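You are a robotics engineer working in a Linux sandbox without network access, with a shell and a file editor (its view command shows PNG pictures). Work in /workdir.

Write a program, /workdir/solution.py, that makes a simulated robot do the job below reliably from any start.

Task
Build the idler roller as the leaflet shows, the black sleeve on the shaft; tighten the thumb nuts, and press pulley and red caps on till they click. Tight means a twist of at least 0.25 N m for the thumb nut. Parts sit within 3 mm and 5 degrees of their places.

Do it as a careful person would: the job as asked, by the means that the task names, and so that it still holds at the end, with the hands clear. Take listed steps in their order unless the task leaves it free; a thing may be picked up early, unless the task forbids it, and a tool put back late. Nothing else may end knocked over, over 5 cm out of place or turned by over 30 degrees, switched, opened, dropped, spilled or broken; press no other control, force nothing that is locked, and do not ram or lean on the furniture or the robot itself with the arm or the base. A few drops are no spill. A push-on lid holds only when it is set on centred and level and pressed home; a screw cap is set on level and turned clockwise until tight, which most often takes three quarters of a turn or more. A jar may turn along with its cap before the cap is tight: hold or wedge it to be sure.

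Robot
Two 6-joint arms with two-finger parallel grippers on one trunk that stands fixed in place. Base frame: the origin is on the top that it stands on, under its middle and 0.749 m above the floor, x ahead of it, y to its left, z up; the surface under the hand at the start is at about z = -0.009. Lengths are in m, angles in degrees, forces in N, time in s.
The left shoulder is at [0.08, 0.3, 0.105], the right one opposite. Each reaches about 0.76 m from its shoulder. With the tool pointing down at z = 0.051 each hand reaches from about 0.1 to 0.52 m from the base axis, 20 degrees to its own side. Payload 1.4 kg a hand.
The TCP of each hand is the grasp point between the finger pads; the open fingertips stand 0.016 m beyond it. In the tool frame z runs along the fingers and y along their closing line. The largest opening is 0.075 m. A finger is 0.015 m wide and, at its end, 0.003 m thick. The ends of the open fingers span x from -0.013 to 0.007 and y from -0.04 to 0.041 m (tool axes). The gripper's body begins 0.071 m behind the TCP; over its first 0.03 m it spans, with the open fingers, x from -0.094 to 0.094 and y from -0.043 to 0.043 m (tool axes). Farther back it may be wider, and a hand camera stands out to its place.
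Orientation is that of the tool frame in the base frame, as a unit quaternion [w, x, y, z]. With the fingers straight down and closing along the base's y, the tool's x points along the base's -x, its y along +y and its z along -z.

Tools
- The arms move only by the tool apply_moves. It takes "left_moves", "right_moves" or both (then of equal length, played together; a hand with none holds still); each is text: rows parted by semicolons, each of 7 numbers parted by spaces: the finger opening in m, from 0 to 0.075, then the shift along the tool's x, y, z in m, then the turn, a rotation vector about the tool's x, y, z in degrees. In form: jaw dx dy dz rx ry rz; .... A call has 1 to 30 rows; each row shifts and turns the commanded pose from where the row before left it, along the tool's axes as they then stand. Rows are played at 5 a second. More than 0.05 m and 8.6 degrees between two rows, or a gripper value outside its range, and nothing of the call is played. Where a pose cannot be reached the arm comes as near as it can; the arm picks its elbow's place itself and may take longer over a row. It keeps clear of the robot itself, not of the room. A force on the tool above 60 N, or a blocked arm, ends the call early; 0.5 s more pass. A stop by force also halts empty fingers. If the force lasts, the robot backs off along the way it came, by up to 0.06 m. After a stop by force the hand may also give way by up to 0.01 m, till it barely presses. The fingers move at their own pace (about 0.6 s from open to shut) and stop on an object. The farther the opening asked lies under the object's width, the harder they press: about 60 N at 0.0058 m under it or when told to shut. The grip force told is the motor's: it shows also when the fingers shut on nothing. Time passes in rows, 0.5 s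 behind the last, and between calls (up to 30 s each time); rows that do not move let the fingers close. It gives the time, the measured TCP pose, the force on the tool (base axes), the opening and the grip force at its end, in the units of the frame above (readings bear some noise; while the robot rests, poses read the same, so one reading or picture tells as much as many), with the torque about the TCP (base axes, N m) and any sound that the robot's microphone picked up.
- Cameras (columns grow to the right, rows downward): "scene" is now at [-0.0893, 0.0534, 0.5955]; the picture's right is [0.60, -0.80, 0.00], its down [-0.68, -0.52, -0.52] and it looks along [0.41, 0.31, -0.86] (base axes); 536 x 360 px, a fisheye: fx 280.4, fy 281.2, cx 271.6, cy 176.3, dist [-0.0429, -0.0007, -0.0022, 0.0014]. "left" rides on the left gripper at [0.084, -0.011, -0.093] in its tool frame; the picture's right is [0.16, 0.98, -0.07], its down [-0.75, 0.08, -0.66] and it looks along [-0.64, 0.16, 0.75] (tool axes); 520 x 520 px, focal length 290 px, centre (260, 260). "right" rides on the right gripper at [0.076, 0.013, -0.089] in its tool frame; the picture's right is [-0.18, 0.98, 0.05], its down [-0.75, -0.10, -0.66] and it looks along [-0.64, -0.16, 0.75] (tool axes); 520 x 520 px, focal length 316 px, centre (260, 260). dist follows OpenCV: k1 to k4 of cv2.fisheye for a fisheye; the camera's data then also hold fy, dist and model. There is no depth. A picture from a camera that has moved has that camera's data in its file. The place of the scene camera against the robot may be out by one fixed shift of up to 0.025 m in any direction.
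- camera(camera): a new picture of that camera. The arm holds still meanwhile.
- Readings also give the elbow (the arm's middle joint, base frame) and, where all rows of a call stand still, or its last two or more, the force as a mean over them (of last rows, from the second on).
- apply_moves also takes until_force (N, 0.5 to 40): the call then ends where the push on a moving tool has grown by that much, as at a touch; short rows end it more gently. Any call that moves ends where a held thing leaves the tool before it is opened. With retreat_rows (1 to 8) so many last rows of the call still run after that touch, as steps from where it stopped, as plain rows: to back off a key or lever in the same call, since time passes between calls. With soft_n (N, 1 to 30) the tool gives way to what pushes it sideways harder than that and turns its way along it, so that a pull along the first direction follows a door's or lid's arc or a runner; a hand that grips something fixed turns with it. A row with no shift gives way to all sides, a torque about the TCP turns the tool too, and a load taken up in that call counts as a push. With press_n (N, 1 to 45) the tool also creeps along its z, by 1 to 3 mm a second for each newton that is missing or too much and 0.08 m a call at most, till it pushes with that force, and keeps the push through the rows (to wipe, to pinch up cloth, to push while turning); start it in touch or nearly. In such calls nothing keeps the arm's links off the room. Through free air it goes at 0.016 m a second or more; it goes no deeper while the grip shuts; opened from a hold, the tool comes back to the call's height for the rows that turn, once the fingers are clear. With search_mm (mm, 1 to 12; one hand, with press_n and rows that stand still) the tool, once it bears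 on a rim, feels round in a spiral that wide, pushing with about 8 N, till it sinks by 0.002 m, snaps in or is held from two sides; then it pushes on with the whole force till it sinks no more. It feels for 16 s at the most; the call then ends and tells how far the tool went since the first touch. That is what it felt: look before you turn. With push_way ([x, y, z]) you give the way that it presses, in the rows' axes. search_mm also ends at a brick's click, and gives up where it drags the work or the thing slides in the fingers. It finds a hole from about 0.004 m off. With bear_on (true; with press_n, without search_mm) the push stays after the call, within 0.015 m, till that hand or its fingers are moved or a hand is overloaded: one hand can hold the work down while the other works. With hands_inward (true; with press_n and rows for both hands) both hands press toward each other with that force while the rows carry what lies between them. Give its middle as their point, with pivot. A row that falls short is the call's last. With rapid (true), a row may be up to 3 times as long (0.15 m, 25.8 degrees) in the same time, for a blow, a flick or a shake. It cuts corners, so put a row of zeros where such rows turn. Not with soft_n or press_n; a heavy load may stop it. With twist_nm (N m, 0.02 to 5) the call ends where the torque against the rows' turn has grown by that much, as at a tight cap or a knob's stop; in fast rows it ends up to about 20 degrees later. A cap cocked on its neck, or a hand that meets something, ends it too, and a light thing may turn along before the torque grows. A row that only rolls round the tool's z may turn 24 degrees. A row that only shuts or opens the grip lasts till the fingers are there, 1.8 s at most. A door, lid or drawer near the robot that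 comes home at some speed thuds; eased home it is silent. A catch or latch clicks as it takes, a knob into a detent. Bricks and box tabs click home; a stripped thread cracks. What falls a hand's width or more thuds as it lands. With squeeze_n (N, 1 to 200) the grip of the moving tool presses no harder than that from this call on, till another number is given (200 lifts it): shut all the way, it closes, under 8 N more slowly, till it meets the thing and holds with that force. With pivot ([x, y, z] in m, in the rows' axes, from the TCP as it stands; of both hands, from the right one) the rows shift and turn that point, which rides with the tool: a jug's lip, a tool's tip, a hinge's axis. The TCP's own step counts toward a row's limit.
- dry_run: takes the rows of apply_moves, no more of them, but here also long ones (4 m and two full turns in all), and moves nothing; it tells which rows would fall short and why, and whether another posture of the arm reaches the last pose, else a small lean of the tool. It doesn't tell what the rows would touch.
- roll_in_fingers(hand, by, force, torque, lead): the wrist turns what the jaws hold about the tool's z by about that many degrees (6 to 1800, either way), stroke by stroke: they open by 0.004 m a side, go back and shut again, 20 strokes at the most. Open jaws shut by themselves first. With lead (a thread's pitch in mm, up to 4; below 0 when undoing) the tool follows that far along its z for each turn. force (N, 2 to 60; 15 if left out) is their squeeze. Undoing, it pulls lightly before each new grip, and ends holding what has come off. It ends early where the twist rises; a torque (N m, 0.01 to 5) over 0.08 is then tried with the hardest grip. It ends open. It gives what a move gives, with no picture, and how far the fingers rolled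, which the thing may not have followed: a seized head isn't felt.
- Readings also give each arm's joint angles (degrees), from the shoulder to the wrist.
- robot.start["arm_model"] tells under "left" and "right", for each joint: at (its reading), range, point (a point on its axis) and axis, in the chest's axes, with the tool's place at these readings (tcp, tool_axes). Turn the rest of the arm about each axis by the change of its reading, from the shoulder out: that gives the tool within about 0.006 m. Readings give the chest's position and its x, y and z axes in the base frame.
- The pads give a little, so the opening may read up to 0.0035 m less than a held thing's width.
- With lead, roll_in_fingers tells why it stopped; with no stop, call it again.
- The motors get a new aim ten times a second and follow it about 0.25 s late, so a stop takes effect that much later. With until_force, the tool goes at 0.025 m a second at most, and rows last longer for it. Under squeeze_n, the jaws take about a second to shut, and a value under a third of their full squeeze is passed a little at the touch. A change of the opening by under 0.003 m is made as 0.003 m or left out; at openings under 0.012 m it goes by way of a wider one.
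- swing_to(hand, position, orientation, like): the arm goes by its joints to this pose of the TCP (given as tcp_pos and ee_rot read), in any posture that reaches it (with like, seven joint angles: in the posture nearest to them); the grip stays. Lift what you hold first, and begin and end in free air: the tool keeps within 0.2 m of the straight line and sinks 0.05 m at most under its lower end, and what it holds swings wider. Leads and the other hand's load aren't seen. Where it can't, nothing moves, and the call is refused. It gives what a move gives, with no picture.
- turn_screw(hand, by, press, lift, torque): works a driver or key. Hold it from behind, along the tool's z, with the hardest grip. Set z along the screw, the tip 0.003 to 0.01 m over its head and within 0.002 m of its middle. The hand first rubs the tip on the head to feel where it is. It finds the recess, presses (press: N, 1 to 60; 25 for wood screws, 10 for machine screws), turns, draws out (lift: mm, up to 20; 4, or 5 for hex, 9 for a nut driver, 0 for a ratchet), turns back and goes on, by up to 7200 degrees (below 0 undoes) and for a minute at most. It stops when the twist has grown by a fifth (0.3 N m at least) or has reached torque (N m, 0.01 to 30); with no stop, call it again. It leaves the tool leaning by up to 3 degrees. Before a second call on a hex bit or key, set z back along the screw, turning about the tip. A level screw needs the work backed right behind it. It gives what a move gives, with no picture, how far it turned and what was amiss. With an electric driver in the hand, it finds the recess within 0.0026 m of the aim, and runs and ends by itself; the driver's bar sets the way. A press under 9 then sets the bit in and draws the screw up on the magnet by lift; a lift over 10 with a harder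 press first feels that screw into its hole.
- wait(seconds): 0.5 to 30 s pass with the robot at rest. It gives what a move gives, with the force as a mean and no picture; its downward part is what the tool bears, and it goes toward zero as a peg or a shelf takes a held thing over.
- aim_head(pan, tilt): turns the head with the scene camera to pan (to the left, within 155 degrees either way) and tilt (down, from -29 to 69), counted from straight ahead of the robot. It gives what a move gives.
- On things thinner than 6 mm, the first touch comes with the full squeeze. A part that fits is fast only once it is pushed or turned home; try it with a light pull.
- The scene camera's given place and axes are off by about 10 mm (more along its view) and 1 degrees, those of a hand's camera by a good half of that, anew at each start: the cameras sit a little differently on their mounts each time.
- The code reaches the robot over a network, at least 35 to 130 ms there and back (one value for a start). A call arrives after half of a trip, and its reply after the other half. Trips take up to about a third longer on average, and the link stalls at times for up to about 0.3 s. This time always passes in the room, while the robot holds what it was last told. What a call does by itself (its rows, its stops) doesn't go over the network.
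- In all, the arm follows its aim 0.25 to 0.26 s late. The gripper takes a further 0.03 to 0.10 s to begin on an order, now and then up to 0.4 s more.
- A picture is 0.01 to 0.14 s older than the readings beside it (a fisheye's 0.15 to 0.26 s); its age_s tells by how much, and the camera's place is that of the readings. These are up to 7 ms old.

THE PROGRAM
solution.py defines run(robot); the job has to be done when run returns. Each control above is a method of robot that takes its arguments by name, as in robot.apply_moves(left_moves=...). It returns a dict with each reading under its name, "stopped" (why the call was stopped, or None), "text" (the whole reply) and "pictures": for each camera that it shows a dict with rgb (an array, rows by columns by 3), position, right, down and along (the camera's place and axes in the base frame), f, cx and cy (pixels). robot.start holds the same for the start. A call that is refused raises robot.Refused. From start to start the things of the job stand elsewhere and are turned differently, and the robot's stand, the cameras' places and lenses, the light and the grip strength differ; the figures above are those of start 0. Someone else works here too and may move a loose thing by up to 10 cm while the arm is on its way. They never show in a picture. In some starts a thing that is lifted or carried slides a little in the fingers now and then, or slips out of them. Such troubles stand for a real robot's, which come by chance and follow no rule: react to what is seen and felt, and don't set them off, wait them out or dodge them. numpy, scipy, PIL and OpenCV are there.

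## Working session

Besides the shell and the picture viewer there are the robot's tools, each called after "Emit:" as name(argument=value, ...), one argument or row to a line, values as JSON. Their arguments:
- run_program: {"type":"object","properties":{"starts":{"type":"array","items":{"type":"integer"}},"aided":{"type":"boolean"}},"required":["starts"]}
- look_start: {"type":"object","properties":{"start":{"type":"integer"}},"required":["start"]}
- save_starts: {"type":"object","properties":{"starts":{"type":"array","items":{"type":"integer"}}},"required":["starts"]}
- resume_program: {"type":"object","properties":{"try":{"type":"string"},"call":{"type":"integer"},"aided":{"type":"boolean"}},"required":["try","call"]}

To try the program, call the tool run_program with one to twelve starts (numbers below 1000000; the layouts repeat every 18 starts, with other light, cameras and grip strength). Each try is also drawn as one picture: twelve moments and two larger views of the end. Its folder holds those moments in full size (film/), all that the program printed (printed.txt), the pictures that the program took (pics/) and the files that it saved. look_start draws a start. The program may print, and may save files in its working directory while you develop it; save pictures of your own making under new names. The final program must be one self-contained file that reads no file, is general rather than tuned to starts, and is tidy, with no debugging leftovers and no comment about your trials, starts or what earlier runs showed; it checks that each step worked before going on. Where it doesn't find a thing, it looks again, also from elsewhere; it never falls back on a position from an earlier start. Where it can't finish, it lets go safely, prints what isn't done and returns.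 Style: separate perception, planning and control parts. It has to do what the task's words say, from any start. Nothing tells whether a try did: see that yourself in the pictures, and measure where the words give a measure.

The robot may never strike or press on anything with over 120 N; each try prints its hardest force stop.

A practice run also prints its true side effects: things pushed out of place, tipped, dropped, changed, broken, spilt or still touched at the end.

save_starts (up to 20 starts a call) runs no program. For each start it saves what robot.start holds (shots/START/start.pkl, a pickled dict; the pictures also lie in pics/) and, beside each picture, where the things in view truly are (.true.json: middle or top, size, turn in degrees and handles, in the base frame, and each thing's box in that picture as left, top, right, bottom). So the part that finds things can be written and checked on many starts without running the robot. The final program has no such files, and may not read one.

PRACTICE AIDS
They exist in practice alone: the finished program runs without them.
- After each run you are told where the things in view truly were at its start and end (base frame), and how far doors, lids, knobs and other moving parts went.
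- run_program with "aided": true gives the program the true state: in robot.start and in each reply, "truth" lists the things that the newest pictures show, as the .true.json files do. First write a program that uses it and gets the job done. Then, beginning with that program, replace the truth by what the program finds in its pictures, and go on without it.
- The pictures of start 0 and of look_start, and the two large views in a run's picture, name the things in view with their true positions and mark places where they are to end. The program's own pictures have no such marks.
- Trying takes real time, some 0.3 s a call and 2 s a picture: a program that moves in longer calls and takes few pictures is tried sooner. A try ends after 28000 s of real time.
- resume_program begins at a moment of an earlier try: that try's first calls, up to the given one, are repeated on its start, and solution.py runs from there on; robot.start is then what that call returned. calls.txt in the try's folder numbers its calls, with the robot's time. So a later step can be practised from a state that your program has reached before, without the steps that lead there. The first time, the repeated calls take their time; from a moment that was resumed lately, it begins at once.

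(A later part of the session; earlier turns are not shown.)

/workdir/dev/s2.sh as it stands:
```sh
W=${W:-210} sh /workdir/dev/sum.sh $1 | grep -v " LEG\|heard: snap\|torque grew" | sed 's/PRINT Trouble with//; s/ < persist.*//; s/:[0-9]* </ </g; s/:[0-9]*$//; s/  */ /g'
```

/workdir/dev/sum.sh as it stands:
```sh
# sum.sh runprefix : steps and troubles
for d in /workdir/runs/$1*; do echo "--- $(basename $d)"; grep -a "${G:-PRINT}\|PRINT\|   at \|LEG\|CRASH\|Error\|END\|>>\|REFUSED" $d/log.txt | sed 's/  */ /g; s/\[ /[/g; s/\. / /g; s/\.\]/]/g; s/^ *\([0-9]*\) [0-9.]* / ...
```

Emit:
run_program(
  starts=[109,111,114,115,116,118,120,122,123,124,125,138],
  aided=true,
)

```text
start 109: the program ran to its end; ended at 2302 s after 1476 calls; force stops 0; side effects: none; picture: runs/062_start109/film.png
truly, at the start (base frame, m): bearing bed middle [0.316, 0.326, 0.021], turned 106.0 degrees; bearing shell middle [0.116, 0.632, 0.002], turned 108.0 degrees; bearing shell middle [0.134, 0.576, 0.002], turned 108.0 degrees; bearing shell middle [0.134, 0.529, 0.002], turned -150.0 degrees; bearing shell middle [0.181, 0.473, 0.002], turned -113.0 degrees; idler shaft middle [0.292, 0.597, 0.01], turned 18.0 degrees; roller sleeve middle [0.21, 0.623, 0.015], turned 18.0 degrees; bearing cap middle [0.345, 0.04, 0.007], turned -100.0 degrees; bearing cap middle [0.377, -0.06, 0.007], turned 120.0 degrees; belt pulley middle [0.243, 0.517, 0.015], turned 18.0 degrees; nipple cap middle [0.376, -0.14, 0.001], turned 142.0 degrees; thumb nut middle [0.261, 0.014, 0.005], turned 112.0 degrees; thumb nut middle [0.284, -0.032, 0.005], turned -132.0 degrees; thumb nut middle [0.292, -0.098, 0.005], turned -164.0 degrees; thumb nut middle [0.296, -0.142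, 0.005], turned -115.0 degrees; idler roller leaflet middle [0.558, 0.267, 0.123], turned -81.0 degrees
truly, at the end (base frame, m): bearing bed middle [0.317, 0.326, 0.021], turned 106.0 degrees; bearing shell middle [0.332, 0.271, 0.034], turned 107.0 degrees; bearing shell middle [0.301, 0.38, 0.034], turned 107.0 degrees; idler shaft middle [0.318, 0.321, 0.026], turned -164.0 degrees; roller sleeve middle [0.317, 0.325, 0.026], turned -164.0 degrees; bearing cap middle [0.332, 0.271, 0.039], turned -74.0 degrees; bearing cap middle [0.301, 0.379, 0.039], turned -74.0 degrees; belt pulley middle [0.34, 0.246, 0.026], turned -164.0 degrees; nipple cap middle [0.301, 0.379, 0.051], turned 49.0 degrees; thumb nut middle [0.306, 0.263, 0.049], turned -20.0 degrees; thumb nut middle [0.36, 0.279, 0.049], turned 120.0 degrees; nipple cap middle [0.332, 0.271, 0.051], turned -26.0 degrees; thumb nut middle [0.328, 0.388, 0.049], turned -155.0 degrees; thumb nut middle [0.274, 0.372, 0.049], turned 126.0 degrees; idler shaft tray middle [0.21, 0.571, 0.003], turned -72.0 degrees; idler roller leaflet middle [0.558, 0.267, 0.123], turned -81.0 degrees

start 111: the program ran to its end; ended at 3315 s after 2192 calls; force stops 0; side effects: none; picture: runs/062_start111/film.png
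truly, at the start (base frame, m): bearing bed middle [0.276, 0.097, 0.026], turned -83.0 degrees; bearing shell middle [0.227, 0.342, 0.009], turned -143.0 degrees; bearing shell middle [0.236, 0.299, 0.009], turned 33.0 degrees; idler shaft middle [0.374, 0.372, 0.016], turned -3.0 degrees; roller sleeve middle [0.312, 0.421, 0.021], turned 177.0 degrees; bearing cap middle [0.357, -0.149, 0.014], turned -35.0 degrees; bearing cap middle [0.365, -0.218, 0.014], turned 114.0 degrees; belt pulley middle [0.304, 0.319, 0.021], turned -3.0 degrees; nipple cap middle [0.351, -0.29, 0.009], turned -134.0 degrees; thumb nut middle [0.241, -0.15, 0.012], turned -171.0 degrees; thumb nut middle [0.261, -0.209, 0.012], turned -86.0 degrees; nipple cap middle [0.429, -0.268, 0.009], turned 6.0 degrees; thumb nut middle [0.269, -0.272, 0.012], turned -3.0 degrees; thumb nut middle [0.254, -0.35, 0.012], turned -164.0 degrees; idler cap tray middle [0.324, -0.246, 0.006], turned -81.0 degrees; idler shaft tray middle [0.295, 0.375, 0.01], turned -93.0 degrees
truly, at the end (base frame, m): bearing bed middle [0.271, 0.091, 0.026], turned -80.0 degrees; bearing shell middle [0.28, 0.04, 0.024], turned 100.0 degrees; bearing shell middle [0.28, 0.039, 0.038], turned -80.0 degrees; bearing shell middle [0.261, 0.142, 0.038], turned 100.0 degrees; idler shaft middle [0.272, 0.086, 0.031], turned -170.0 degrees; roller sleeve middle [0.271, 0.091, 0.031], turned -170.0 degrees; bearing cap middle [0.262, 0.142, 0.044], turned 100.0 degrees; bearing cap middle [0.28, 0.039, 0.044], turned -80.0 degrees; belt pulley middle [0.285, 0.015, 0.031], turned 10.0 degrees; nipple cap middle [0.28, 0.039, 0.055], turned -123.0 degrees; thumb nut middle [0.255, 0.034, 0.052], turned 124.0 degrees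; thumb nut middle [0.306, 0.044, 0.052], turned -121.0 degrees; nipple cap middle [0.262, 0.142, 0.055], turned 179.0 degrees; thumb nut middle [0.287, 0.147, 0.052], turned 41.0 degrees; thumb nut middle [0.236, 0.138, 0.052], turned -141.0 degrees; idler shaft tray middle [0.296, 0.375, 0.01], turned -93.0 degrees

start 114: the program ran to its end; ended at 2391 s after 1582 calls; force stops 0; side effects: none; picture: runs/062_start114/film.png
truly, at the start (base frame, m): bearing bed middle [0.365, 0.018, 0.023], turned -117.0 degrees; bearing shell middle [0.406, 0.475, 0.005], turned 69.0 degrees; bearing shell middle [0.386, 0.424, 0.005], turned 69.0 degrees; bearing shell middle [0.379, 0.38, 0.005], turned 170.0 degrees; bearing shell middle [0.325, 0.339, 0.005], turned -102.0 degrees; idler shaft middle [0.514, 0.345, 0.012], turned -21.0 degrees; roller sleeve middle [0.469, 0.412, 0.017], turned -21.0 degrees; bearing cap middle [0.36, -0.187, 0.01], turned -70.0 degrees; bearing cap middle [0.352, -0.239, 0.01], turned 124.0 degrees; belt pulley middle [0.43, 0.317, 0.017], turned -21.0 degrees; nipple cap middle [0.313, -0.299, 0.005], turned 54.0 degrees; thumb nut middle [0.256, -0.129, 0.008], turned -76.0 degrees; thumb nut middle [0.267, -0.167, 0.008], turned -125.0 degrees; nipple cap middle [0.373, -0.321, 0.005], turned 9.0 degrees; thumb nut middle [0.235, -0.239, 0.008], turned -77.0 degrees; thumb nut middle [0.238, -0.287, 0.008], turned 149.0 degrees
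truly, at the end (base frame, m): bearing bed middle [0.366, 0.018, 0.023], turned -117.0 degrees; bearing shell middle [0.341, -0.03, 0.021], turned 63.0 degrees; bearing shell middle [0.39, 0.065, 0.035], turned 63.0 degrees; bearing shell middle [0.342, -0.03, 0.035], turned -117.0 degrees; idler shaft middle [0.364, 0.013, 0.027], turned 152.0 degrees; roller sleeve middle [0.366, 0.017, 0.027], turned 153.0 degrees; bearing cap middle [0.39, 0.065, 0.04], turned 63.0 degrees; bearing cap middle [0.341, -0.03, 0.04], turned -117.0 degrees; belt pulley middle [0.33, -0.051, 0.027], turned -27.0 degrees; nipple cap middle [0.341, -0.03, 0.051], turned -151.0 degrees; thumb nut middle [0.318, -0.018, 0.049], turned -119.0 degrees; thumb nut middle [0.365, -0.042, 0.049], turned -154.0 degrees; nipple cap middle [0.39, 0.065, 0.051], turned 111.0 degrees; thumb nut middle [0.414, 0.053, 0.049], turned -126.0 degrees; thumb nut middle [0.367, 0.077, 0.049], turned 25.0 degrees; idler cap tray middle [0.316, -0.234, 0.002], turned -101.0 degrees

start 115: the program ran to its end; ended at 2470 s after 1660 calls; force stops 0; side effects: none; picture: runs/062_start115/film.png
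truly, at the start (base frame, m): bearing bed middle [0.337, 0.106, 0.023], turned -99.0 degrees; bearing shell middle [0.316, 0.57, 0.005], turned 68.0 degrees; bearing shell middle [0.295, 0.52, 0.005], turned 68.0 degrees; bearing shell middle [0.29, 0.455, 0.005], turned 5.0 degrees; bearing shell middle [0.242, 0.416, 0.005], turned 23.0 degrees; idler shaft middle [0.422, 0.44, 0.012], turned -22.0 degrees; roller sleeve middle [0.379, 0.507, 0.017], turned -22.0 degrees; bearing cap middle [0.375, -0.118, 0.01], turned 102.0 degrees; bearing cap middle [0.388, -0.197, 0.01], turned 120.0 degrees; belt pulley middle [0.339, 0.412, 0.017], turned -22.0 degrees; nipple cap middle [0.365, -0.267, 0.004], turned 48.0 degrees; thumb nut middle [0.294, -0.128, 0.008], turned -135.0 degrees; thumb nut middle [0.281, -0.207, 0.008], turned 16.0 degrees; nipple cap middle [0.407, -0.252, 0.004], turned -22.0 degrees; thumb nut middle [0.29, -0.251, 0.008], turned 37.0 degrees; thumb nut middle [0.307, -0.308, 0.008], turned 72.0 degrees
truly, at the end (base frame, m): bearing bed middle [0.336, 0.106, 0.023], turned -99.0 degrees; bearing shell middle [0.328, 0.054, 0.021], turned 81.0 degrees; bearing shell middle [0.328, 0.054, 0.035], turned -99.0 degrees; bearing shell middle [0.344, 0.158, 0.035], turned -99.0 degrees; idler shaft middle [0.335, 0.101, 0.027], turned -8.0 degrees; roller sleeve middle [0.336, 0.105, 0.027], turned 171.0 degrees; bearing cap middle [0.344, 0.158, 0.04], turned -99.0 degrees; bearing cap middle [0.327, 0.054, 0.04], turned 81.0 degrees; belt pulley middle [0.324, 0.03, 0.027], turned 171.0 degrees; nipple cap middle [0.327, 0.054, 0.051], turned 37.0 degrees; thumb nut middle [0.354, 0.05, 0.049], turned -41.0 degrees; thumb nut middle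 [0.37, 0.154, 0.049], turned -71.0 degrees; nipple cap middle [0.344, 0.158, 0.051], turned 105.0 degrees; thumb nut middle [0.318, 0.162, 0.049], turned -35.0 degrees; thumb nut middle [0.302, 0.058, 0.049], turned -18.0 degrees; idler shaft tray middle [0.347, 0.468, 0.006], turned -112.0 degrees

start 116: the program ran to its end; ended at 2614 s after 1798 calls; force stops 0; side effects: none; picture: runs/062_start116/film.png
truly, at the start (base frame, m): bearing bed middle [0.3, 0.084, 0.025], turned -90.0 degrees; bearing shell middle [0.231, 0.367, 0.007], turned -153.0 degrees; bearing shell middle [0.259, 0.305, 0.007], turned -6.0 degrees; idler shaft middle [0.393, 0.401, 0.015], turned 5.0 degrees; roller sleeve middle [0.322, 0.443, 0.019], turned -175.0 degrees; bearing cap middle [0.39, -0.19, 0.012], turned 44.0 degrees; bearing cap middle [0.377, -0.274, 0.012], turned -126.0 degrees; belt pulley middle [0.329, 0.336, 0.019], turned 5.0 degrees; nipple cap middle [0.352, -0.316, 0.006], turned -104.0 degrees; thumb nut middle [0.328, -0.148, 0.01], turned 164.0 degrees; thumb nut middle [0.296, -0.209, 0.01], turned 166.0 degrees; nipple cap middle [0.378, -0.336, 0.006], turned 92.0 degrees; thumb nut middle [0.281, -0.265, 0.01], turned -167.0 degrees; thumb nut middle [0.264, -0.339, 0.01], turned -18.0 degrees; idler cap tray middle [0.338, -0.268, 0.003], turned -106.0 degrees; idler shaft tray middle [0.311, 0.393, 0.008], turned -85.0 degrees
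truly, at the end (base frame, m): bearing bed middle [0.299, 0.083, 0.025], turned -90.0 degrees; bearing shell middle [0.299, 0.138, 0.023], turned 90.0 degrees; bearing shell middle [0.299, 0.138, 0.038], turned 90.0 degrees; idler shaft middle [0.299, 0.079, 0.03], turned 0.0 degrees; roller sleeve middle [0.299, 0.082, 0.03], turned 0.0 degrees; bearing cap middle [0.3, 0.138, 0.043], turned -90.0 degrees; bearing cap middle [0.299, 0.027, 0.043], turned -90.0 degrees; belt pulley middle [0.299, 0.003, 0.03], turned 0.0 degrees; thumb nut middle [0.271, 0.028, 0.053], turned -96.0 degrees; thumb nut middle [0.326, 0.028, 0.053], turned 162.0 degrees; thumb nut middle [0.326, 0.138, 0.053], turned 21.0 degrees; thumb nut middle [0.272, 0.138, 0.053], turned -179.0 degrees; idler shaft tray middle [0.311, 0.393, 0.008], turned -85.0 degrees; idler cap tray middle [0.338, -0.268, 0.003], turned -106.0 degrees

start 118: the program ran to its end; ended at 2432 s after 1571 calls; force stops 0; side effects: none; picture: runs/062_start118/film.png
truly, at the start (base frame, m): bearing bed middle [0.302, 0.182, 0.021], turned -90.0 degrees; bearing shell middle [0.19, 0.532, 0.004], turned 74.0 degrees; bearing shell middle [0.215, 0.471, 0.004], turned 88.0 degrees; bearing shell middle [0.197, 0.428, 0.004], turned 78.0 degrees; bearing shell middle [0.189, 0.372, 0.004], turned 138.0 degrees; idler shaft middle [0.359, 0.439, 0.011], turned -2.0 degrees; roller sleeve middle [0.296, 0.487, 0.016], turned -2.0 degrees; bearing cap middle [0.402, -0.078, 0.009], turned 146.0 degrees; bearing cap middle [0.407, -0.136, 0.009], turned -52.0 degrees; belt pulley middle [0.291, 0.385, 0.016], turned -2.0 degrees; nipple cap middle [0.402, -0.209, 0.003], turned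 -179.0 degrees; thumb nut middle [0.3, -0.1, 0.007], turned 54.0 degrees; thumb nut middle [0.311, -0.135, 0.007], turned 135.0 degrees; nipple cap middle [0.478, -0.196, 0.003], turned -57.0 degrees; thumb nut middle [0.329, -0.18, 0.007], turned -26.0 degrees; thumb nut middle [0.336, -0.23, 0.007], turned -5.0 degrees
truly, at the end (base frame, m): bearing bed middle [0.301, 0.181, 0.021], turned -89.0 degrees; bearing shell middle [0.301, 0.128, 0.019], turned -89.0 degrees; bearing shell middle [0.301, 0.129, 0.033], turned -90.0 degrees; bearing shell middle [0.3, 0.233, 0.033], turned 91.0 degrees; idler shaft middle [0.301, 0.176, 0.026], turned 1.0 degrees; roller sleeve middle [0.301, 0.18, 0.026], turned -179.0 degrees; bearing cap middle [0.3, 0.233, 0.038], turned -89.0 degrees; bearing cap middle [0.301, 0.128, 0.038], turned 90.0 degrees; belt pulley middle [0.302, 0.104, 0.026], turned 1.0 degrees; nipple cap middle [0.301, 0.128, 0.049], turned -70.0 degrees; thumb nut middle [0.327, 0.129, 0.047], turned 174.0 degrees; thumb nut middle [0.274, 0.233, 0.047], turned 153.0 degrees; nipple cap middle [0.3, 0.233, 0.049], turned -18.0 degrees; thumb nut middle [0.326, 0.234, 0.047], turned 52.0 degrees; thumb nut middle [0.275, 0.128, 0.047], turned 50.0 degrees; idler shaft tray middle [0.28, 0.445, 0.005], turned -93.0 degrees

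start 120: the program ran to its end; ended at 3141 s after 1758 calls; force stops 0; side effects: none; picture: runs/062_start120/film.png
truly, at the start (base frame, m): bearing bed middle [0.243, -0.221, 0.025], turned -107.0 degrees; bearing shell middle [0.168, 0.14, 0.008], turned 84.0 degrees; bearing shell middle [0.195, 0.088, 0.007], turned 94.0 degrees; bearing shell middle [0.177, 0.04, 0.008], turned 67.0 degrees; bearing shell middle [0.22, -0.016, 0.008], turned -173.0 degrees; idler shaft middle [0.343, 0.072, 0.015], turned 4.0 degrees; roller sleeve middle [0.274, 0.113, 0.019], turned 4.0 degrees; bearing cap middle [0.274, -0.434, 0.012], turned 80.0 degrees; belt pulley middle [0.28, 0.011, 0.019], turned 4.0 degrees; thumb nut middle [0.178, -0.527, 0.01], turned 162.0 degrees; thumb nut middle [0.147, -0.614, 0.01], turned -49.0 degrees; idler roller leaflet middle [0.505, -0.395, 0.13], turned -94.0 degrees; idler shaft tray middle [0.264, 0.066, 0.008], turned -86.0 degrees; idler cap tray middle [0.23, -0.522, 0.003], turned -99.0 degrees
truly, at the end (base frame, m): bearing bed middle [0.255, -0.225, 0.025], turned -117.0 degrees; bearing shell middle [0.28, -0.179, 0.023], turned 63.0 degrees; bearing shell middle [0.28, -0.179, 0.037], turned 63.0 degrees; bearing shell middle [0.231, -0.272, 0.037], turned -117.0 degrees; idler shaft middle [0.253, -0.23, 0.03], turned 152.0 degrees; roller sleeve middle [0.255, -0.226, 0.029], turned 153.0 degrees; bearing cap middle [0.28, -0.179, 0.042], turned 63.0 degrees; bearing cap middle [0.23, -0.272, 0.042], turned -118.0 degrees; belt pulley middle [0.22, -0.294, 0.03], turned 152.0 degrees; thumb nut middle [0.303, -0.191, 0.051], turned 75.0 degrees; thumb nut middle [0.111, -0.303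, 0.006], turned -156.0 degrees; nipple cap middle [0.285, -0.591, 0.007], turned -119.0 degrees; thumb nut middle [0.254, -0.284, 0.051], turned 102.0 degrees; thumb nut middle [0.208, -0.26, 0.051], turned 162.0 degrees; idler shaft tray middle [0.266, 0.066, 0.008], turned -86.0 degrees; idler roller leaflet middle [0.505, -0.395, 0.13], turned -94.0 degrees

start 122: the program ran to its end; ended at 2146 s after 1339 calls; force stops 0; side effects: none; picture: runs/062_start122/film.png
truly, at the start (base frame, m): bearing bed middle [0.314, -0.187, 0.021], turned -90.0 degrees; bearing shell middle [0.222, 0.218, 0.002], turned 93.0 degrees; bearing shell middle [0.225, 0.16, 0.002], turned 93.0 degrees; bearing shell middle [0.248, 0.108, 0.002], turned 99.0 degrees; bearing shell middle [0.241, 0.052, 0.002], turned 142.0 degrees; idler shaft middle [0.386, 0.14, 0.01], turned 3.0 degrees; roller sleeve middle [0.313, 0.186, 0.015], turned 3.0 degrees; bearing cap middle [0.387, -0.414, 0.007], turned 90.0 degrees; bearing cap middle [0.39, -0.482, 0.007], turned 83.0 degrees; belt pulley middle [0.317, 0.074, 0.015], turned 3.0 degrees; nipple cap middle [0.381, -0.531, 0.001], turned -118.0 degrees; thumb nut middle [0.283, -0.383, 0.004], turned -166.0 degrees; thumb nut middle [0.297, -0.441, 0.004], turned -39.0 degrees; nipple cap middle [0.41, -0.518, 0.001], turned -141.0 degrees; thumb nut middle [0.288, -0.523, 0.004], turned -145.0 degrees; thumb nut middle [0.281, -0.581, 0.004], turned -149.0 degrees
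truly, at the end (base frame, m): bearing bed middle [0.313, -0.189, 0.021], turned -93.0 degrees; bearing shell middle [0.316, -0.132, 0.034], turned 87.0 degrees; bearing shell middle [0.311, -0.246, 0.034], turned 87.0 degrees; roller sleeve middle [0.313, -0.189, 0.026], turned 177.0 degrees; bearing cap middle [0.31, -0.246, 0.04], turned 87.0 degrees; bearing cap middle [0.315, -0.132, 0.04], turned 87.0 degrees; belt pulley middle [0.309, -0.272, 0.026], turned -3.0 degrees; thumb nut middle [0.287, -0.13, 0.049], turned 159.0 degrees; thumb nut middle [0.339, -0.247, 0.049], turned -138.0 degrees; thumb nut middle [0.282, -0.245, 0.049], turned 88.0 degrees; thumb nut middle [0.344, -0.133, 0.049], turned -175.0 degrees; idler cap tray middle [0.345, -0.475, -0.003], turned -90.0 degrees; idler shaft tray middle [0.299, 0.134, 0.003], turned -87.0 degrees

start 123: the program ran to its end; ended at 2126 s after 1403 calls; force stops 0; side effects: none; picture: runs/062_start123/film.png
truly, at the start (base frame, m): bearing bed middle [0.326, 0.137, 0.029], turned -97.0 degrees; bearing shell middle [0.274, 0.387, 0.01], turned 148.0 degrees; bearing shell middle [0.277, 0.326, 0.01], turned -175.0 degrees; idler shaft middle [0.426, 0.41, 0.018], turned -7.0 degrees; bearing cap middle [0.397, -0.13, 0.015], turned 138.0 degrees; bearing cap middle [0.42, -0.187, 0.015], turned 104.0 degrees; belt pulley middle [0.346, 0.357, 0.023], turned -7.0 degrees; nipple cap middle [0.403, -0.261, 0.008], turned 45.0 degrees; thumb nut middle [0.299, -0.155, 0.012], turned -22.0 degrees; thumb nut middle [0.336, -0.175, 0.012], turned 160.0 degrees; nipple cap middle [0.459, -0.282, 0.008], turned -23.0 degrees; thumb nut middle [0.36, -0.241, 0.012], turned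 167.0 degrees; thumb nut middle [0.348, -0.315, 0.012], turned 90.0 degrees; idler cap tray middle [0.387, -0.212, 0.005], turned -81.0 degrees; idler shaft tray middle [0.34, 0.419, 0.011], turned -97.0 degrees; idler roller leaflet middle [0.619, 0.182, 0.131], turned -86.0 degrees
truly, at the end (base frame, m): bearing bed middle [0.335, 0.132, 0.029], turned -110.0 degrees; bearing shell middle [0.354, 0.186, 0.027], turned 70.0 degrees; bearing shell middle [0.315, 0.077, 0.027], turned 70.0 degrees; bearing shell middle [0.315, 0.077, 0.042], turned 70.0 degrees; bearing shell middle [0.355, 0.186, 0.042], turned 70.0 degrees; idler shaft middle [0.333, 0.127, 0.034], turned 160.0 degrees; roller sleeve middle [0.334, 0.131, 0.034], turned -20.0 degrees; bearing cap middle [0.355, 0.186, 0.048], turned -110.0 degrees; bearing cap middle [0.315, 0.077, 0.048], turned 70.0 degrees; belt pulley middle [0.306, 0.052, 0.034], turned -20.0 degrees; nipple cap middle [0.315, 0.077, 0.06], turned 28.0 degrees; thumb nut middle [0.342, 0.067, 0.057], turned -41.0 degrees; thumb nut middle [0.381, 0.176, 0.057], turned -141.0 degrees; nipple cap middle [0.355, 0.186, 0.06], turned 114.0 degrees; thumb nut middle [0.288, 0.087, 0.057], turned -108.0 degrees; thumb nut middle [0.327, 0.196, 0.057], turned -122.0 degrees

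start 124: the program ran to its end; ended at 2773 s after 1629 calls; force stops 0; side effects: none; picture: runs/062_start124/film.png
truly, at the start (base frame, m): bearing bed middle [0.384, 0.113, 0.026], turned -148.0 degrees; bearing shell middle [0.596, 0.433, 0.007], turned 47.0 degrees; bearing shell middle [0.556, 0.391, 0.007], turned 47.0 degrees; bearing shell middle [0.519, 0.324, 0.007], turned 110.0 degrees; bearing shell middle [0.465, 0.307, 0.007], turned -31.0 degrees; idler shaft middle [0.651, 0.265, 0.015], turned -43.0 degrees; roller sleeve middle [0.633, 0.347, 0.02], turned -43.0 degrees; bearing cap middle [0.248, -0.085, 0.012], turned 68.0 degrees; bearing cap middle [0.22, -0.14, 0.012], turned -128.0 degrees; belt pulley middle [0.558, 0.269, 0.02], turned -43.0 degrees; thumb nut middle [0.193, -0.029, 0.01], turned 19.0 degrees; thumb nut middle [0.169, -0.056, 0.01], turned 64.0 degrees; thumb nut middle [0.124, -0.105, 0.01], turned -65.0 degrees; thumb nut middle [0.079, -0.165, 0.01], turned -35.0 degrees; idler shaft tray middle [0.589, 0.321, 0.008], turned -133.0 degrees; idler cap tray middle [0.185, -0.119, 0.003], turned -129.0 degrees
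truly, at the end (base frame, m): bearing bed middle [0.384, 0.113, 0.026], turned -149.0 degrees; bearing shell middle [0.431, 0.142, 0.038], turned 31.0 degrees; bearing shell middle [0.431, 0.142, 0.023], turned -149.0 degrees; bearing shell middle [0.336, 0.084, 0.038], turned -148.0 degrees; idler shaft middle [0.38, 0.111, 0.03], turned 121.0 degrees; roller sleeve middle [0.383, 0.113, 0.03], turned -59.0 degrees; bearing cap middle [0.337, 0.084, 0.044], turned 31.0 degrees; bearing cap middle [0.432, 0.142, 0.044], turned -148.0 degrees; belt pulley middle [0.314, 0.071, 0.03], turned 121.0 degrees; thumb nut middle [0.322, 0.108, 0.053], turned -45.0 degrees; thumb nut middle [0.351, 0.061, 0.053], turned 53.0 degrees; thumb nut middle [0.446, 0.118, 0.053], turned -99.0 degrees; thumb nut middle [0.081, -0.163, 0.01], turned -31.0 degrees; idler roller leaflet middle [0.582, -0.08, 0.129], turned -131.0 degrees; idler cap tray middle [0.185, -0.119, 0.003], turned -129.0 degrees; idler shaft tray middle [0.589, 0.321, 0.008], turned -133.0 degrees

start 125: the program ran to its end; ended at 2392 s after 1627 calls; force stops 0; side effects: none; picture: runs/062_start125/film.png
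truly, at the start (base frame, m): bearing bed middle [0.347, 0.16, 0.028], turned -108.0 degrees; bearing shell middle [0.456, 0.59, 0.008], turned 74.0 degrees; bearing shell middle [0.439, 0.533, 0.008], turned 74.0 degrees; bearing shell middle [0.419, 0.473, 0.009], turned 121.0 degrees; bearing shell middle [0.419, 0.422, 0.009], turned -69.0 degrees; idler shaft middle [0.585, 0.461, 0.016], turned -16.0 degrees; roller sleeve middle [0.531, 0.529, 0.021], turned 164.0 degrees; bearing cap middle [0.25, -0.069, 0.013], turned -145.0 degrees; bearing cap middle [0.215, -0.108, 0.013], turned 29.0 degrees; belt pulley middle [0.498, 0.421, 0.021], turned -16.0 degrees; nipple cap middle [0.157, -0.159, 0.007], turned -112.0 degrees; thumb nut middle [0.166, 0.012, 0.011], turned 56.0 degrees; thumb nut middle [0.15, -0.022, 0.011], turned 139.0 degrees; thumb nut middle [0.102, -0.066, 0.011], turned -151.0 degrees; thumb nut middle [0.092, -0.131, 0.011], turned 176.0 degrees; idler cap tray middle [0.173, -0.086, 0.003], turned -123.0 degrees
truly, at the end (base frame, m): bearing bed middle [0.345, 0.156, 0.028], turned -112.0 degrees; bearing shell middle [0.366, 0.209, 0.025], turned 68.0 degrees; bearing shell middle [0.366, 0.209, 0.041], turned 68.0 degrees; bearing shell middle [0.324, 0.102, 0.041], turned -112.0 degrees; idler shaft middle [0.343, 0.151, 0.033], turned 158.0 degrees; roller sleeve middle [0.345, 0.155, 0.032], turned -22.0 degrees; bearing cap middle [0.324, 0.102, 0.046], turned -112.0 degrees; bearing cap middle [0.367, 0.209, 0.046], turned 68.0 degrees; belt pulley middle [0.314, 0.077, 0.033], turned 158.0 degrees; nipple cap middle [0.324, 0.102, 0.058], turned -53.0 degrees; thumb nut middle [0.297, 0.113, 0.056], turned 74.0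 degrees; thumb nut middle [0.35, 0.092, 0.056], turned 135.0 degrees; nipple cap middle [0.367, 0.209, 0.058], turned -128.0 degrees; thumb nut middle [0.34, 0.22, 0.056], turned -19.0 degrees; thumb nut middle [0.393, 0.199, 0.056], turned 127.0 degrees; idler cap tray middle [0.173, -0.086, 0.004], turned -123.0 degrees

start 138: the program ran to its end; ended at 2636 s after 1726 calls; force stops 0; side effects: none; picture: runs/062_start138/film.png
truly, at the start (base frame, m): bearing bed middle [0.243, -0.221, 0.025], turned -107.0 degrees; bearing shell middle [0.168, 0.14, 0.008], turned 84.0 degrees; bearing shell middle [0.195, 0.088, 0.007], turned 94.0 degrees; bearing shell middle [0.177, 0.04, 0.008], turned 67.0 degrees; bearing shell middle [0.22, -0.016, 0.008], turned -173.0 degrees; idler shaft middle [0.343, 0.072, 0.015], turned 4.0 degrees; roller sleeve middle [0.275, 0.113, 0.019], turned -176.0 degrees; bearing cap middle [0.274, -0.434, 0.012], turned 80.0 degrees; belt pulley middle [0.28, 0.011, 0.019], turned 4.0 degrees; thumb nut middle [0.178, -0.527, 0.01], turned 162.0 degrees; thumb nut middle [0.147, -0.614, 0.01], turned -49.0 degrees; idler roller leaflet middle [0.505, -0.395, 0.13], turned -94.0 degrees; idler shaft tray middle [0.264, 0.066, 0.008], turned -86.0 degrees; idler cap tray middle [0.23, -0.522, 0.003], turned -99.0 degrees
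truly, at the end (base frame, m):
```

```bash
cd /workdir; W=150 sh dev/s2.sh 062
```

```text
--- 062_start109
178 LOWLEG sleeve [207 619 18] left [5] [210 150 6]
204 LOWLEG sleeve [205 152 6] right [35] None
1476 PRINT The idler roller is built.
1476 END cpu 116.79
--- 062_start111
326 >> apply_moves {} stopped in row 6 (right hand): the held thing left the tool; the commanded pose is now the measured one
326 the pulley: stopped in row 6 (right hand): the held thing left the tool; the commanded pose is now the measured one.
326 at call < call < play < play < follow < travel < bring < fetch < thread < set_on_pulley < fit_pu
484 >> apply_moves {} stopped in row 4 (left hand): the arm was blocked (hand on something outside); the commanded pose is now the measured one
489 the pulley: the pulley did not click.
489 at expect_click < fit_pulley
536 >> apply_moves {} stopped in row 4 (right hand): the arm was blocked (hand on something outside); the commanded pose is now the measured one
541 the pulley: the pulley did not click.
541 at expect_click < fit_pulley
590 >> apply_moves {} stopped in row 4 (left hand): the arm was blocked (hand on something outside); the commanded pose is now the measured one
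595 the pulley: the pulley did not click.
595 at expect_click < fit_pulley
856 >> apply_moves {} stopped in row 5 (right hand): the held thing left the tool; the commanded pose is now the measured one
856 the right bearing cap: stopped in row 5 (right hand): the held thing left the tool; the commanded pose is now the measured one.
856 at call < call < play < play < follow < travel < bring < fetch < set_on_cap
1506 >> apply_moves {} stopped in row 5 (left hand): the held thing left the tool; the commanded pose is now the measured one
1506 the far left thumb nut: stopped in row 5 (left hand): the held thing left the tool; the commanded pose is now the measured one
1506 at call < call < play < play < follow < glide < lift < take < fetch < screw_on_nut
2105 the left red cap: the red cap does not go onto its nipple.
2105 at set_on_red_cap < fit_red_cap
2192 PRINT The idler roller is built.
2192 END cpu 188.73
--- 062_start114
1582 PRINT The idler roller is built.
1582 END cpu 117.7
--- 062_start115
1660 PRINT The idler roller is built.
1660 END cpu 123.04
--- 062_start116
153 the shaft: the shaft is not where it was.
153 at see < take < fetch < lay_shaft
575 the left upper shell: the shell does not go down on the shaft.
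575 at lay_upper_shell
686 the left upper shell: the shell does not go down on the shaft.
686 at lay_upper_shell
778 the left upper shell: the shell does not go down on the shaft.
778 at lay_upper_shell
1798 PRINT The idler roller is built.
1798 END cpu 134.87
--- 062_start118
102 the right lower shell: the fingers do not get round the shell.
102 at take < fetch < lay_lower_shell
1571 PRINT The idler roller is built.
1571 END cpu 120.64
--- 062_start120
191 the shaft: the fingers do not get round the shaft.
191 at take < fetch < lay_shaft
233 the shaft: the fingers do not get round the shaft.
233 at take < fetch < lay_shaft
290 the shaft: the shaft does not go down into the shells.
290 at lay_shaft
526 >> apply_moves {} right hand out of reach, approached as far as the arm can: row 12 (row 12: the arm would meet the robot's body; short by 0.002 m
526 the pulley: a pose was out of reach.
526 at call < call < play < play < follow < travel < touch < press_pulley < fit_pulley
887 the near right thumb nut: the thumb nut sits badly in the fingers.
887 at bring < fetch < screw_on_nut
940 the near right thumb nut: the fingers missed the thumb nut.
940 at grip < turn_down < screw_on_nut
1401 the near left thumb nut: no thumb nut is to be seen.
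1401 at fetch < screw_on_nut
1493 >> apply_moves {} left hand out of reach, approached as far as the arm can: row 17 (row 17: the arm would meet the other arm; short by 0.039 m an
1493 the near left thumb nut: a pose was out of reach.
1493 at call < call < play < play < follow < travel < picture_of < inspect < search < fetch < screw_
1580 >> apply_moves {} left hand out of reach, approached as far as the arm can: row 5 (row 5: the arm would meet the other arm; short by 0.007 m and 
1580 the near left thumb nut: a pose was out of reach.
1580 at call < call < play < play < follow < travel < picture_of < inspect < search < fetch < screw_
1582 >> apply_moves {} left hand out of reach, approached as far as the arm can: row 1 (row 1: the arm would meet the other arm; short by 0.011 m and 
1582 the near left thumb nut: a pose was out of reach.
1582 at call < call < play < play < follow < glide < lift < free_hands
1646 the near left thumb nut: no thumb nut is to be seen.
1646 at fetch < screw_on_nut
1681 LOWLEG thumb nut [248 -246 39] left [10] [448 -61 2]
1689 the near left thumb nut: the thumb nut is not where it was.
1689 at see < take < fetch < screw_on_nut
1758 the near left thumb nut: no thumb nut is to be seen.
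1758 at fetch < screw_on_nut
1758 END cpu 378.88
--- 062_start122
1339 PRINT The idler roller is built.
1339 END cpu 98.86
--- 062_start123
145 the shaft: the shaft is not where it was.
145 at see < take < fetch < lay_shaft
1403 PRINT The idler roller is built.
1403 END cpu 131.97
--- 062_start124
144 the left lower shell: the shell is not where it was.
144 at see < take < fetch < lay_lower_shell
281 the sleeve: the sleeve is not where it was.
281 at see < take < fetch < thread < slide_on_sleeve
1220 >> apply_moves {} stopped in row 5 (right hand): the held thing left the tool; the commanded pose is now the measured one
1220 the near left thumb nut: stopped in row 5 (right hand): the held thing left the tool; the commanded pose is now the measured o
1220 at call < call < play < play < follow < glide < lift < take < fetch < screw_on_nut
1297 the near left thumb nut: no thumb nut is to be seen.
1297 at fetch < screw_on_nut
1381 the near left thumb nut: no thumb nut is to be seen.
1381 at fetch < screw_on_nut
1450 the near left thumb nut: no thumb nut is to be seen.
1450 at fetch < screw_on_nut
1513 the near left thumb nut: no thumb nut is to be seen.
1513 at fetch < screw_on_nut
1582 the near left thumb nut: no thumb nut is to be seen.
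1582 at fetch < screw_on_nut
1603 >> apply_moves {} the right forearm leant on something, up to 18 N
1604 >> swing_to {'hand': 'right'} the right forearm leant on something, up to 17 N
1606 >> swing_to {'hand': 'right'} the right forearm leant on something, up to 18 N
1607 >> apply_moves {} the right forearm leant on something, up to 17 N
1629 the near left thumb nut: no thumb nut is to be seen.
1629 at fetch < screw_on_nut
1629 END cpu 294.05
--- 062_start125
1568 the left red cap: the red cap does not go onto its nipple.
1568 at set_on_red_cap < fit_red_cap
1627 PRINT The idler roller is built.
1627 END cpu 133.12
--- 062_start138
371 >> apply_moves {} right hand out of reach, approached as far as the arm can: row 13 (row 13: the arm would meet the robot's body; short by 0.003 m
371 the pulley: a pose was out of reach.
371 at call < call < play < play < follow < travel < touch < press_pulley < fit_pulley
462 >> apply_moves {} stopped in row 5 (right hand): the held thing left the tool; the commanded pose is now the measured one
462 the right upper shell: stopped in row 5 (right hand): the held thing left the tool; the commanded pose is now the measured one.
462 at call < call < play < play < follow < glide < lift < take < fetch < lay_upper_shell
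550 >> apply_moves {} stopped in row 19 (right hand): the held thing left the tool; the commanded pose is now the measured one
550 the left upper shell: stopped in row 19 (right hand): the held thing left the tool; the commanded pose is now the measured one.
550 at call < call < play < play < follow < travel < bring < fetch < lay_upper_shell
936 the near right thumb nut: the nut is not seen on its stud.
936 at turn_down < screw_on_nut
1510 the near left thumb nut: the thumb nut is not where it was.
1510 at see < take < fetch < screw_on_nut
1534 the near left thumb nut: no hand can bring a thumb nut to its place.
1534 at fetch < screw_on_nut
1579 the near left thumb nut: the fingers do not get round the thumb nut.
1579 at take < fetch < screw_on_nut
1607 the near left thumb nut: the fingers do not get round the thumb nut.
1607 at take < fetch < screw_on_nut
1637 the near left thumb nut: the fingers do not get round the thumb nut.
1637 at take < fetch < screw_on_nut
1668 the near left thumb nut: the fingers missed the thumb nut.
1668 at grip < take < fetch < screw_on_nut
1726 the near left thumb nut: no thumb nut is to be seen.
1726 at fetch < screw_on_nut
1726 END cpu 204.36
```

```bash
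cd /workdir; ls -ld --time-style=full-iso runs/062* | awk '{print $6,$7,$9}' | cut -c1-19,30-; for s in 120 138; do echo "--- $s"; grep "STEP 1[0-3]\|LEG thumb\|INSPECT\|PRINT\|FOUND" runs/062_start$s/log.txt | awk '$1>600{$2="";print}' | cut -c1-130 | head -48; done
```

```text
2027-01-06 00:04:45 runs/062_start109
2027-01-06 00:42:55 runs/062_start111
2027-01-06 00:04:48 runs/062_start114
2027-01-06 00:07:48 runs/062_start115
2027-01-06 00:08:05 runs/062_start116
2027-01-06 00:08:01 runs/062_start118
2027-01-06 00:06:22 runs/062_start120
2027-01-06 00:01:11 runs/062_start122
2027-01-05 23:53:03 runs/062_start123
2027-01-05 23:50:47 runs/062_start124
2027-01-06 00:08:32 runs/062_start125
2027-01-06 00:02:03 runs/062_start138
--- 120
699  == STEP 10 the far right thumb nut
699  LEG thumb nut [ 188. -525. 13.] right [5] None
875  == STEP 11 the near right thumb nut
875  LEG thumb nut [ 195. -470. 13.] right [8] None
887  PRINT Trouble with the near right thumb nut: the thumb nut sits badly in the fingers.
904  FOUND_AT thumb nut False
904  LEG thumb nut [ 192. -470. 13.] right [8] None
940  PRINT Trouble with the near right thumb nut: the fingers missed the thumb nut.
952  FOUND_AT thumb nut False
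955  INSPECT thumb nut [ 117. -300. 13.] [-0.01 -0.01 -1. ] 0.6 False
979  LEG thumb nut [ 159. -612. 13.] right [7] None
1178  == STEP 12 the far left thumb nut
1178  LEG thumb nut [ 206. -404. 13.] right [5] None
1356  == STEP 13 the near left thumb nut
1384  INSPECT thumb nut [ 273. -195. 41.] [-0.94 0.34 -0.02] 0.35 False
1394  INSPECT thumb nut [ 117. -299. 13.] [-0. -0.01 -1. ] 0.67 False
1401  PRINT Trouble with the near left thumb nut: no thumb nut is to be seen.
1412  FOUND_AT thumb nut False
1425  INSPECT thumb nut [ 7. -68. 24.] [0.1 0.91 0.4 ] 0.46 False
1444  INSPECT thumb nut [ 249. -244. 40.] [-0.88 0.45 -0.11] 0.45 False
1453  INSPECT thumb nut [ 258. -217. 52.] [ 0.87 -0.46 0.18] 0.43 False
1469  INSPECT thumb nut [ 120. -546. 13.] [-0.97 0.12 -0.2 ] 0.34 False
1473  INSPECT thumb nut [ 9. -64. 18.] [0.18 0.89 0.41] 0.48 False
1493  PRINT Trouble with the near left thumb nut: a pose was out of reach.
1508  FOUND_AT thumb nut False
1540  INSPECT thumb nut [293. 189. 13.] [-0.09 0.92 -0.38] 0.44 False
1549  INSPECT thumb nut [351. 195. 13.] [-0.06 0.93 -0.37] 0.41 False
1560  INSPECT thumb nut [ 232. -586. -5.] [0.04 0.04 1. ] 0.41 False
1580  PRINT Trouble with the near left thumb nut: a pose was out of reach.
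1582  PRINT Trouble with the near left thumb nut: a pose was out of reach.
1596  FOUND_AT thumb nut False
1603  INSPECT thumb nut [ 117. -304. 13.] [ 0.01 0.01 -1. ] 0.57 False
1610  INSPECT thumb nut [ 362. -565. 17.] [ 0.91 -0.13 0.4 ] 0.26 False
1646  PRINT Trouble with the near left thumb nut: no thumb nut is to be seen.
1657  FOUND_AT thumb nut False
1668  INSPECT thumb nut [106. 338. 28.] [-0.89 0.44 -0.05] 0.44 False
1681  INSPECT thumb nut [ 248. -246. 39.] [-0.91 0.42 -0.05] 0.46 True
1681  LOWLEG thumb nut [ 248. -246. 39.] left [10] [448. -61. 2.]
1681  LEG thumb nut [ 248. -246. 39.] left [10] [448. -61. 2.]
1689  PRINT Trouble with the near left thumb nut: the thumb nut is not where it was.
1704  FOUND_AT thumb nut False
1713  INSPECT thumb nut [ 116. -301. 8.] [ 0.01 -0.02 -1. ] 0.62 False
1722  INSPECT thumb nut [ 252. -170. 64.] [-0.4 -0.81 -0.43] 0.34 False
1749  INSPECT thumb nut [ 259. -198. 61.] [-0.57 -0.69 0.45] 0.31 False
1749  INSPECT thumb nut [ 103. -285. 23.] [-0.97 -0.22 0.06] 0.4 False
1758  PRINT Trouble with the near left thumb nut: no thumb nut is to be seen.
--- 138
726  == STEP 10 the far right thumb nut
726  LEG thumb nut [ 182. -525. 11.] right [6] None
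908  == STEP 11 the near right thumb nut
908  LEG thumb nut [ 189. -471. 12.] right [8] None
936  PRINT Trouble with the near right thumb nut: the nut is not seen on its stud.
948  FOUND_AT thumb nut False
960  INSPECT thumb nut [ 230. -241. 42.] [ 0.93 -0.3 0.22] 0.63 False
969  INSPECT thumb nut [ 236. -223. 39.] [ 0.94 -0.3 0.14] 0.64 False
981  INSPECT thumb nut [ 179. -362. -16.] [0.1 0.18 0.98] 0.63 True
996  INSPECT thumb nut [ 240. -490. 11.] [-0. 0. 1.] 0.78 True
996  LEG thumb nut [ 240. -490. 11.] right [8] None
1320  == STEP 12 the far left thumb nut
1320  LEG thumb nut [ 151. -613. 11.] right [5] None
1502  == STEP 13 the near left thumb nut
1502  LEG thumb nut [ 179. -362. -16.] right [7] [450. -60. -2.]
1510  PRINT Trouble with the near left thumb nut: the thumb nut is not where it was.
1522  FOUND_AT thumb nut False
1534  INSPECT thumb nut [ 173. -365. 7.] [-0. 0. -1.] 0.71 True
1534  PRINT Trouble with the near left thumb nut: no hand can bring a thumb nut to its place.
1546  FOUND_AT thumb nut False
1558  INSPECT thumb nut [ 177. -360. -15.] [0.2 0.18 0.96] 0.67 True
1558  LEG thumb nut [ 177. -360. -15.] right [8] [450. -60. -2.]
1579  PRINT Trouble with the near left thumb nut: the fingers do not get round the thumb nut.
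1585  FOUND_AT thumb nut False
1585  LEG thumb nut [ 175. -366. -8.] right [9] [451. -31. -2.]
1607  PRINT Trouble with the near left thumb nut: the fingers do not get round the thumb nut.
1613  FOUND_AT thumb nut False
1613  LEG thumb nut [ 175. -365. -9.] right [9] [451. -31. -2.]
1637  PRINT Trouble with the near left thumb nut: the fingers do not get round the thumb nut.
1643  FOUND_AT thumb nut False
1643  LEG thumb nut [ 171. -369. -7.] right [9] [451. -31. -2.]
1668  PRINT Trouble with the near left thumb nut: the fingers missed the thumb nut.
1680  FOUND_AT thumb nut False
1683  INSPECT thumb nut [ 143. -340. 9.] [-0.01 -0. -1. ] 0.7 False
1716  INSPECT thumb nut [ 432. -448. 15.] [-0.99 -0.07 -0.08] 0.38 False
1726  PRINT Trouble with the near left thumb nut: no thumb nut is to be seen.
```

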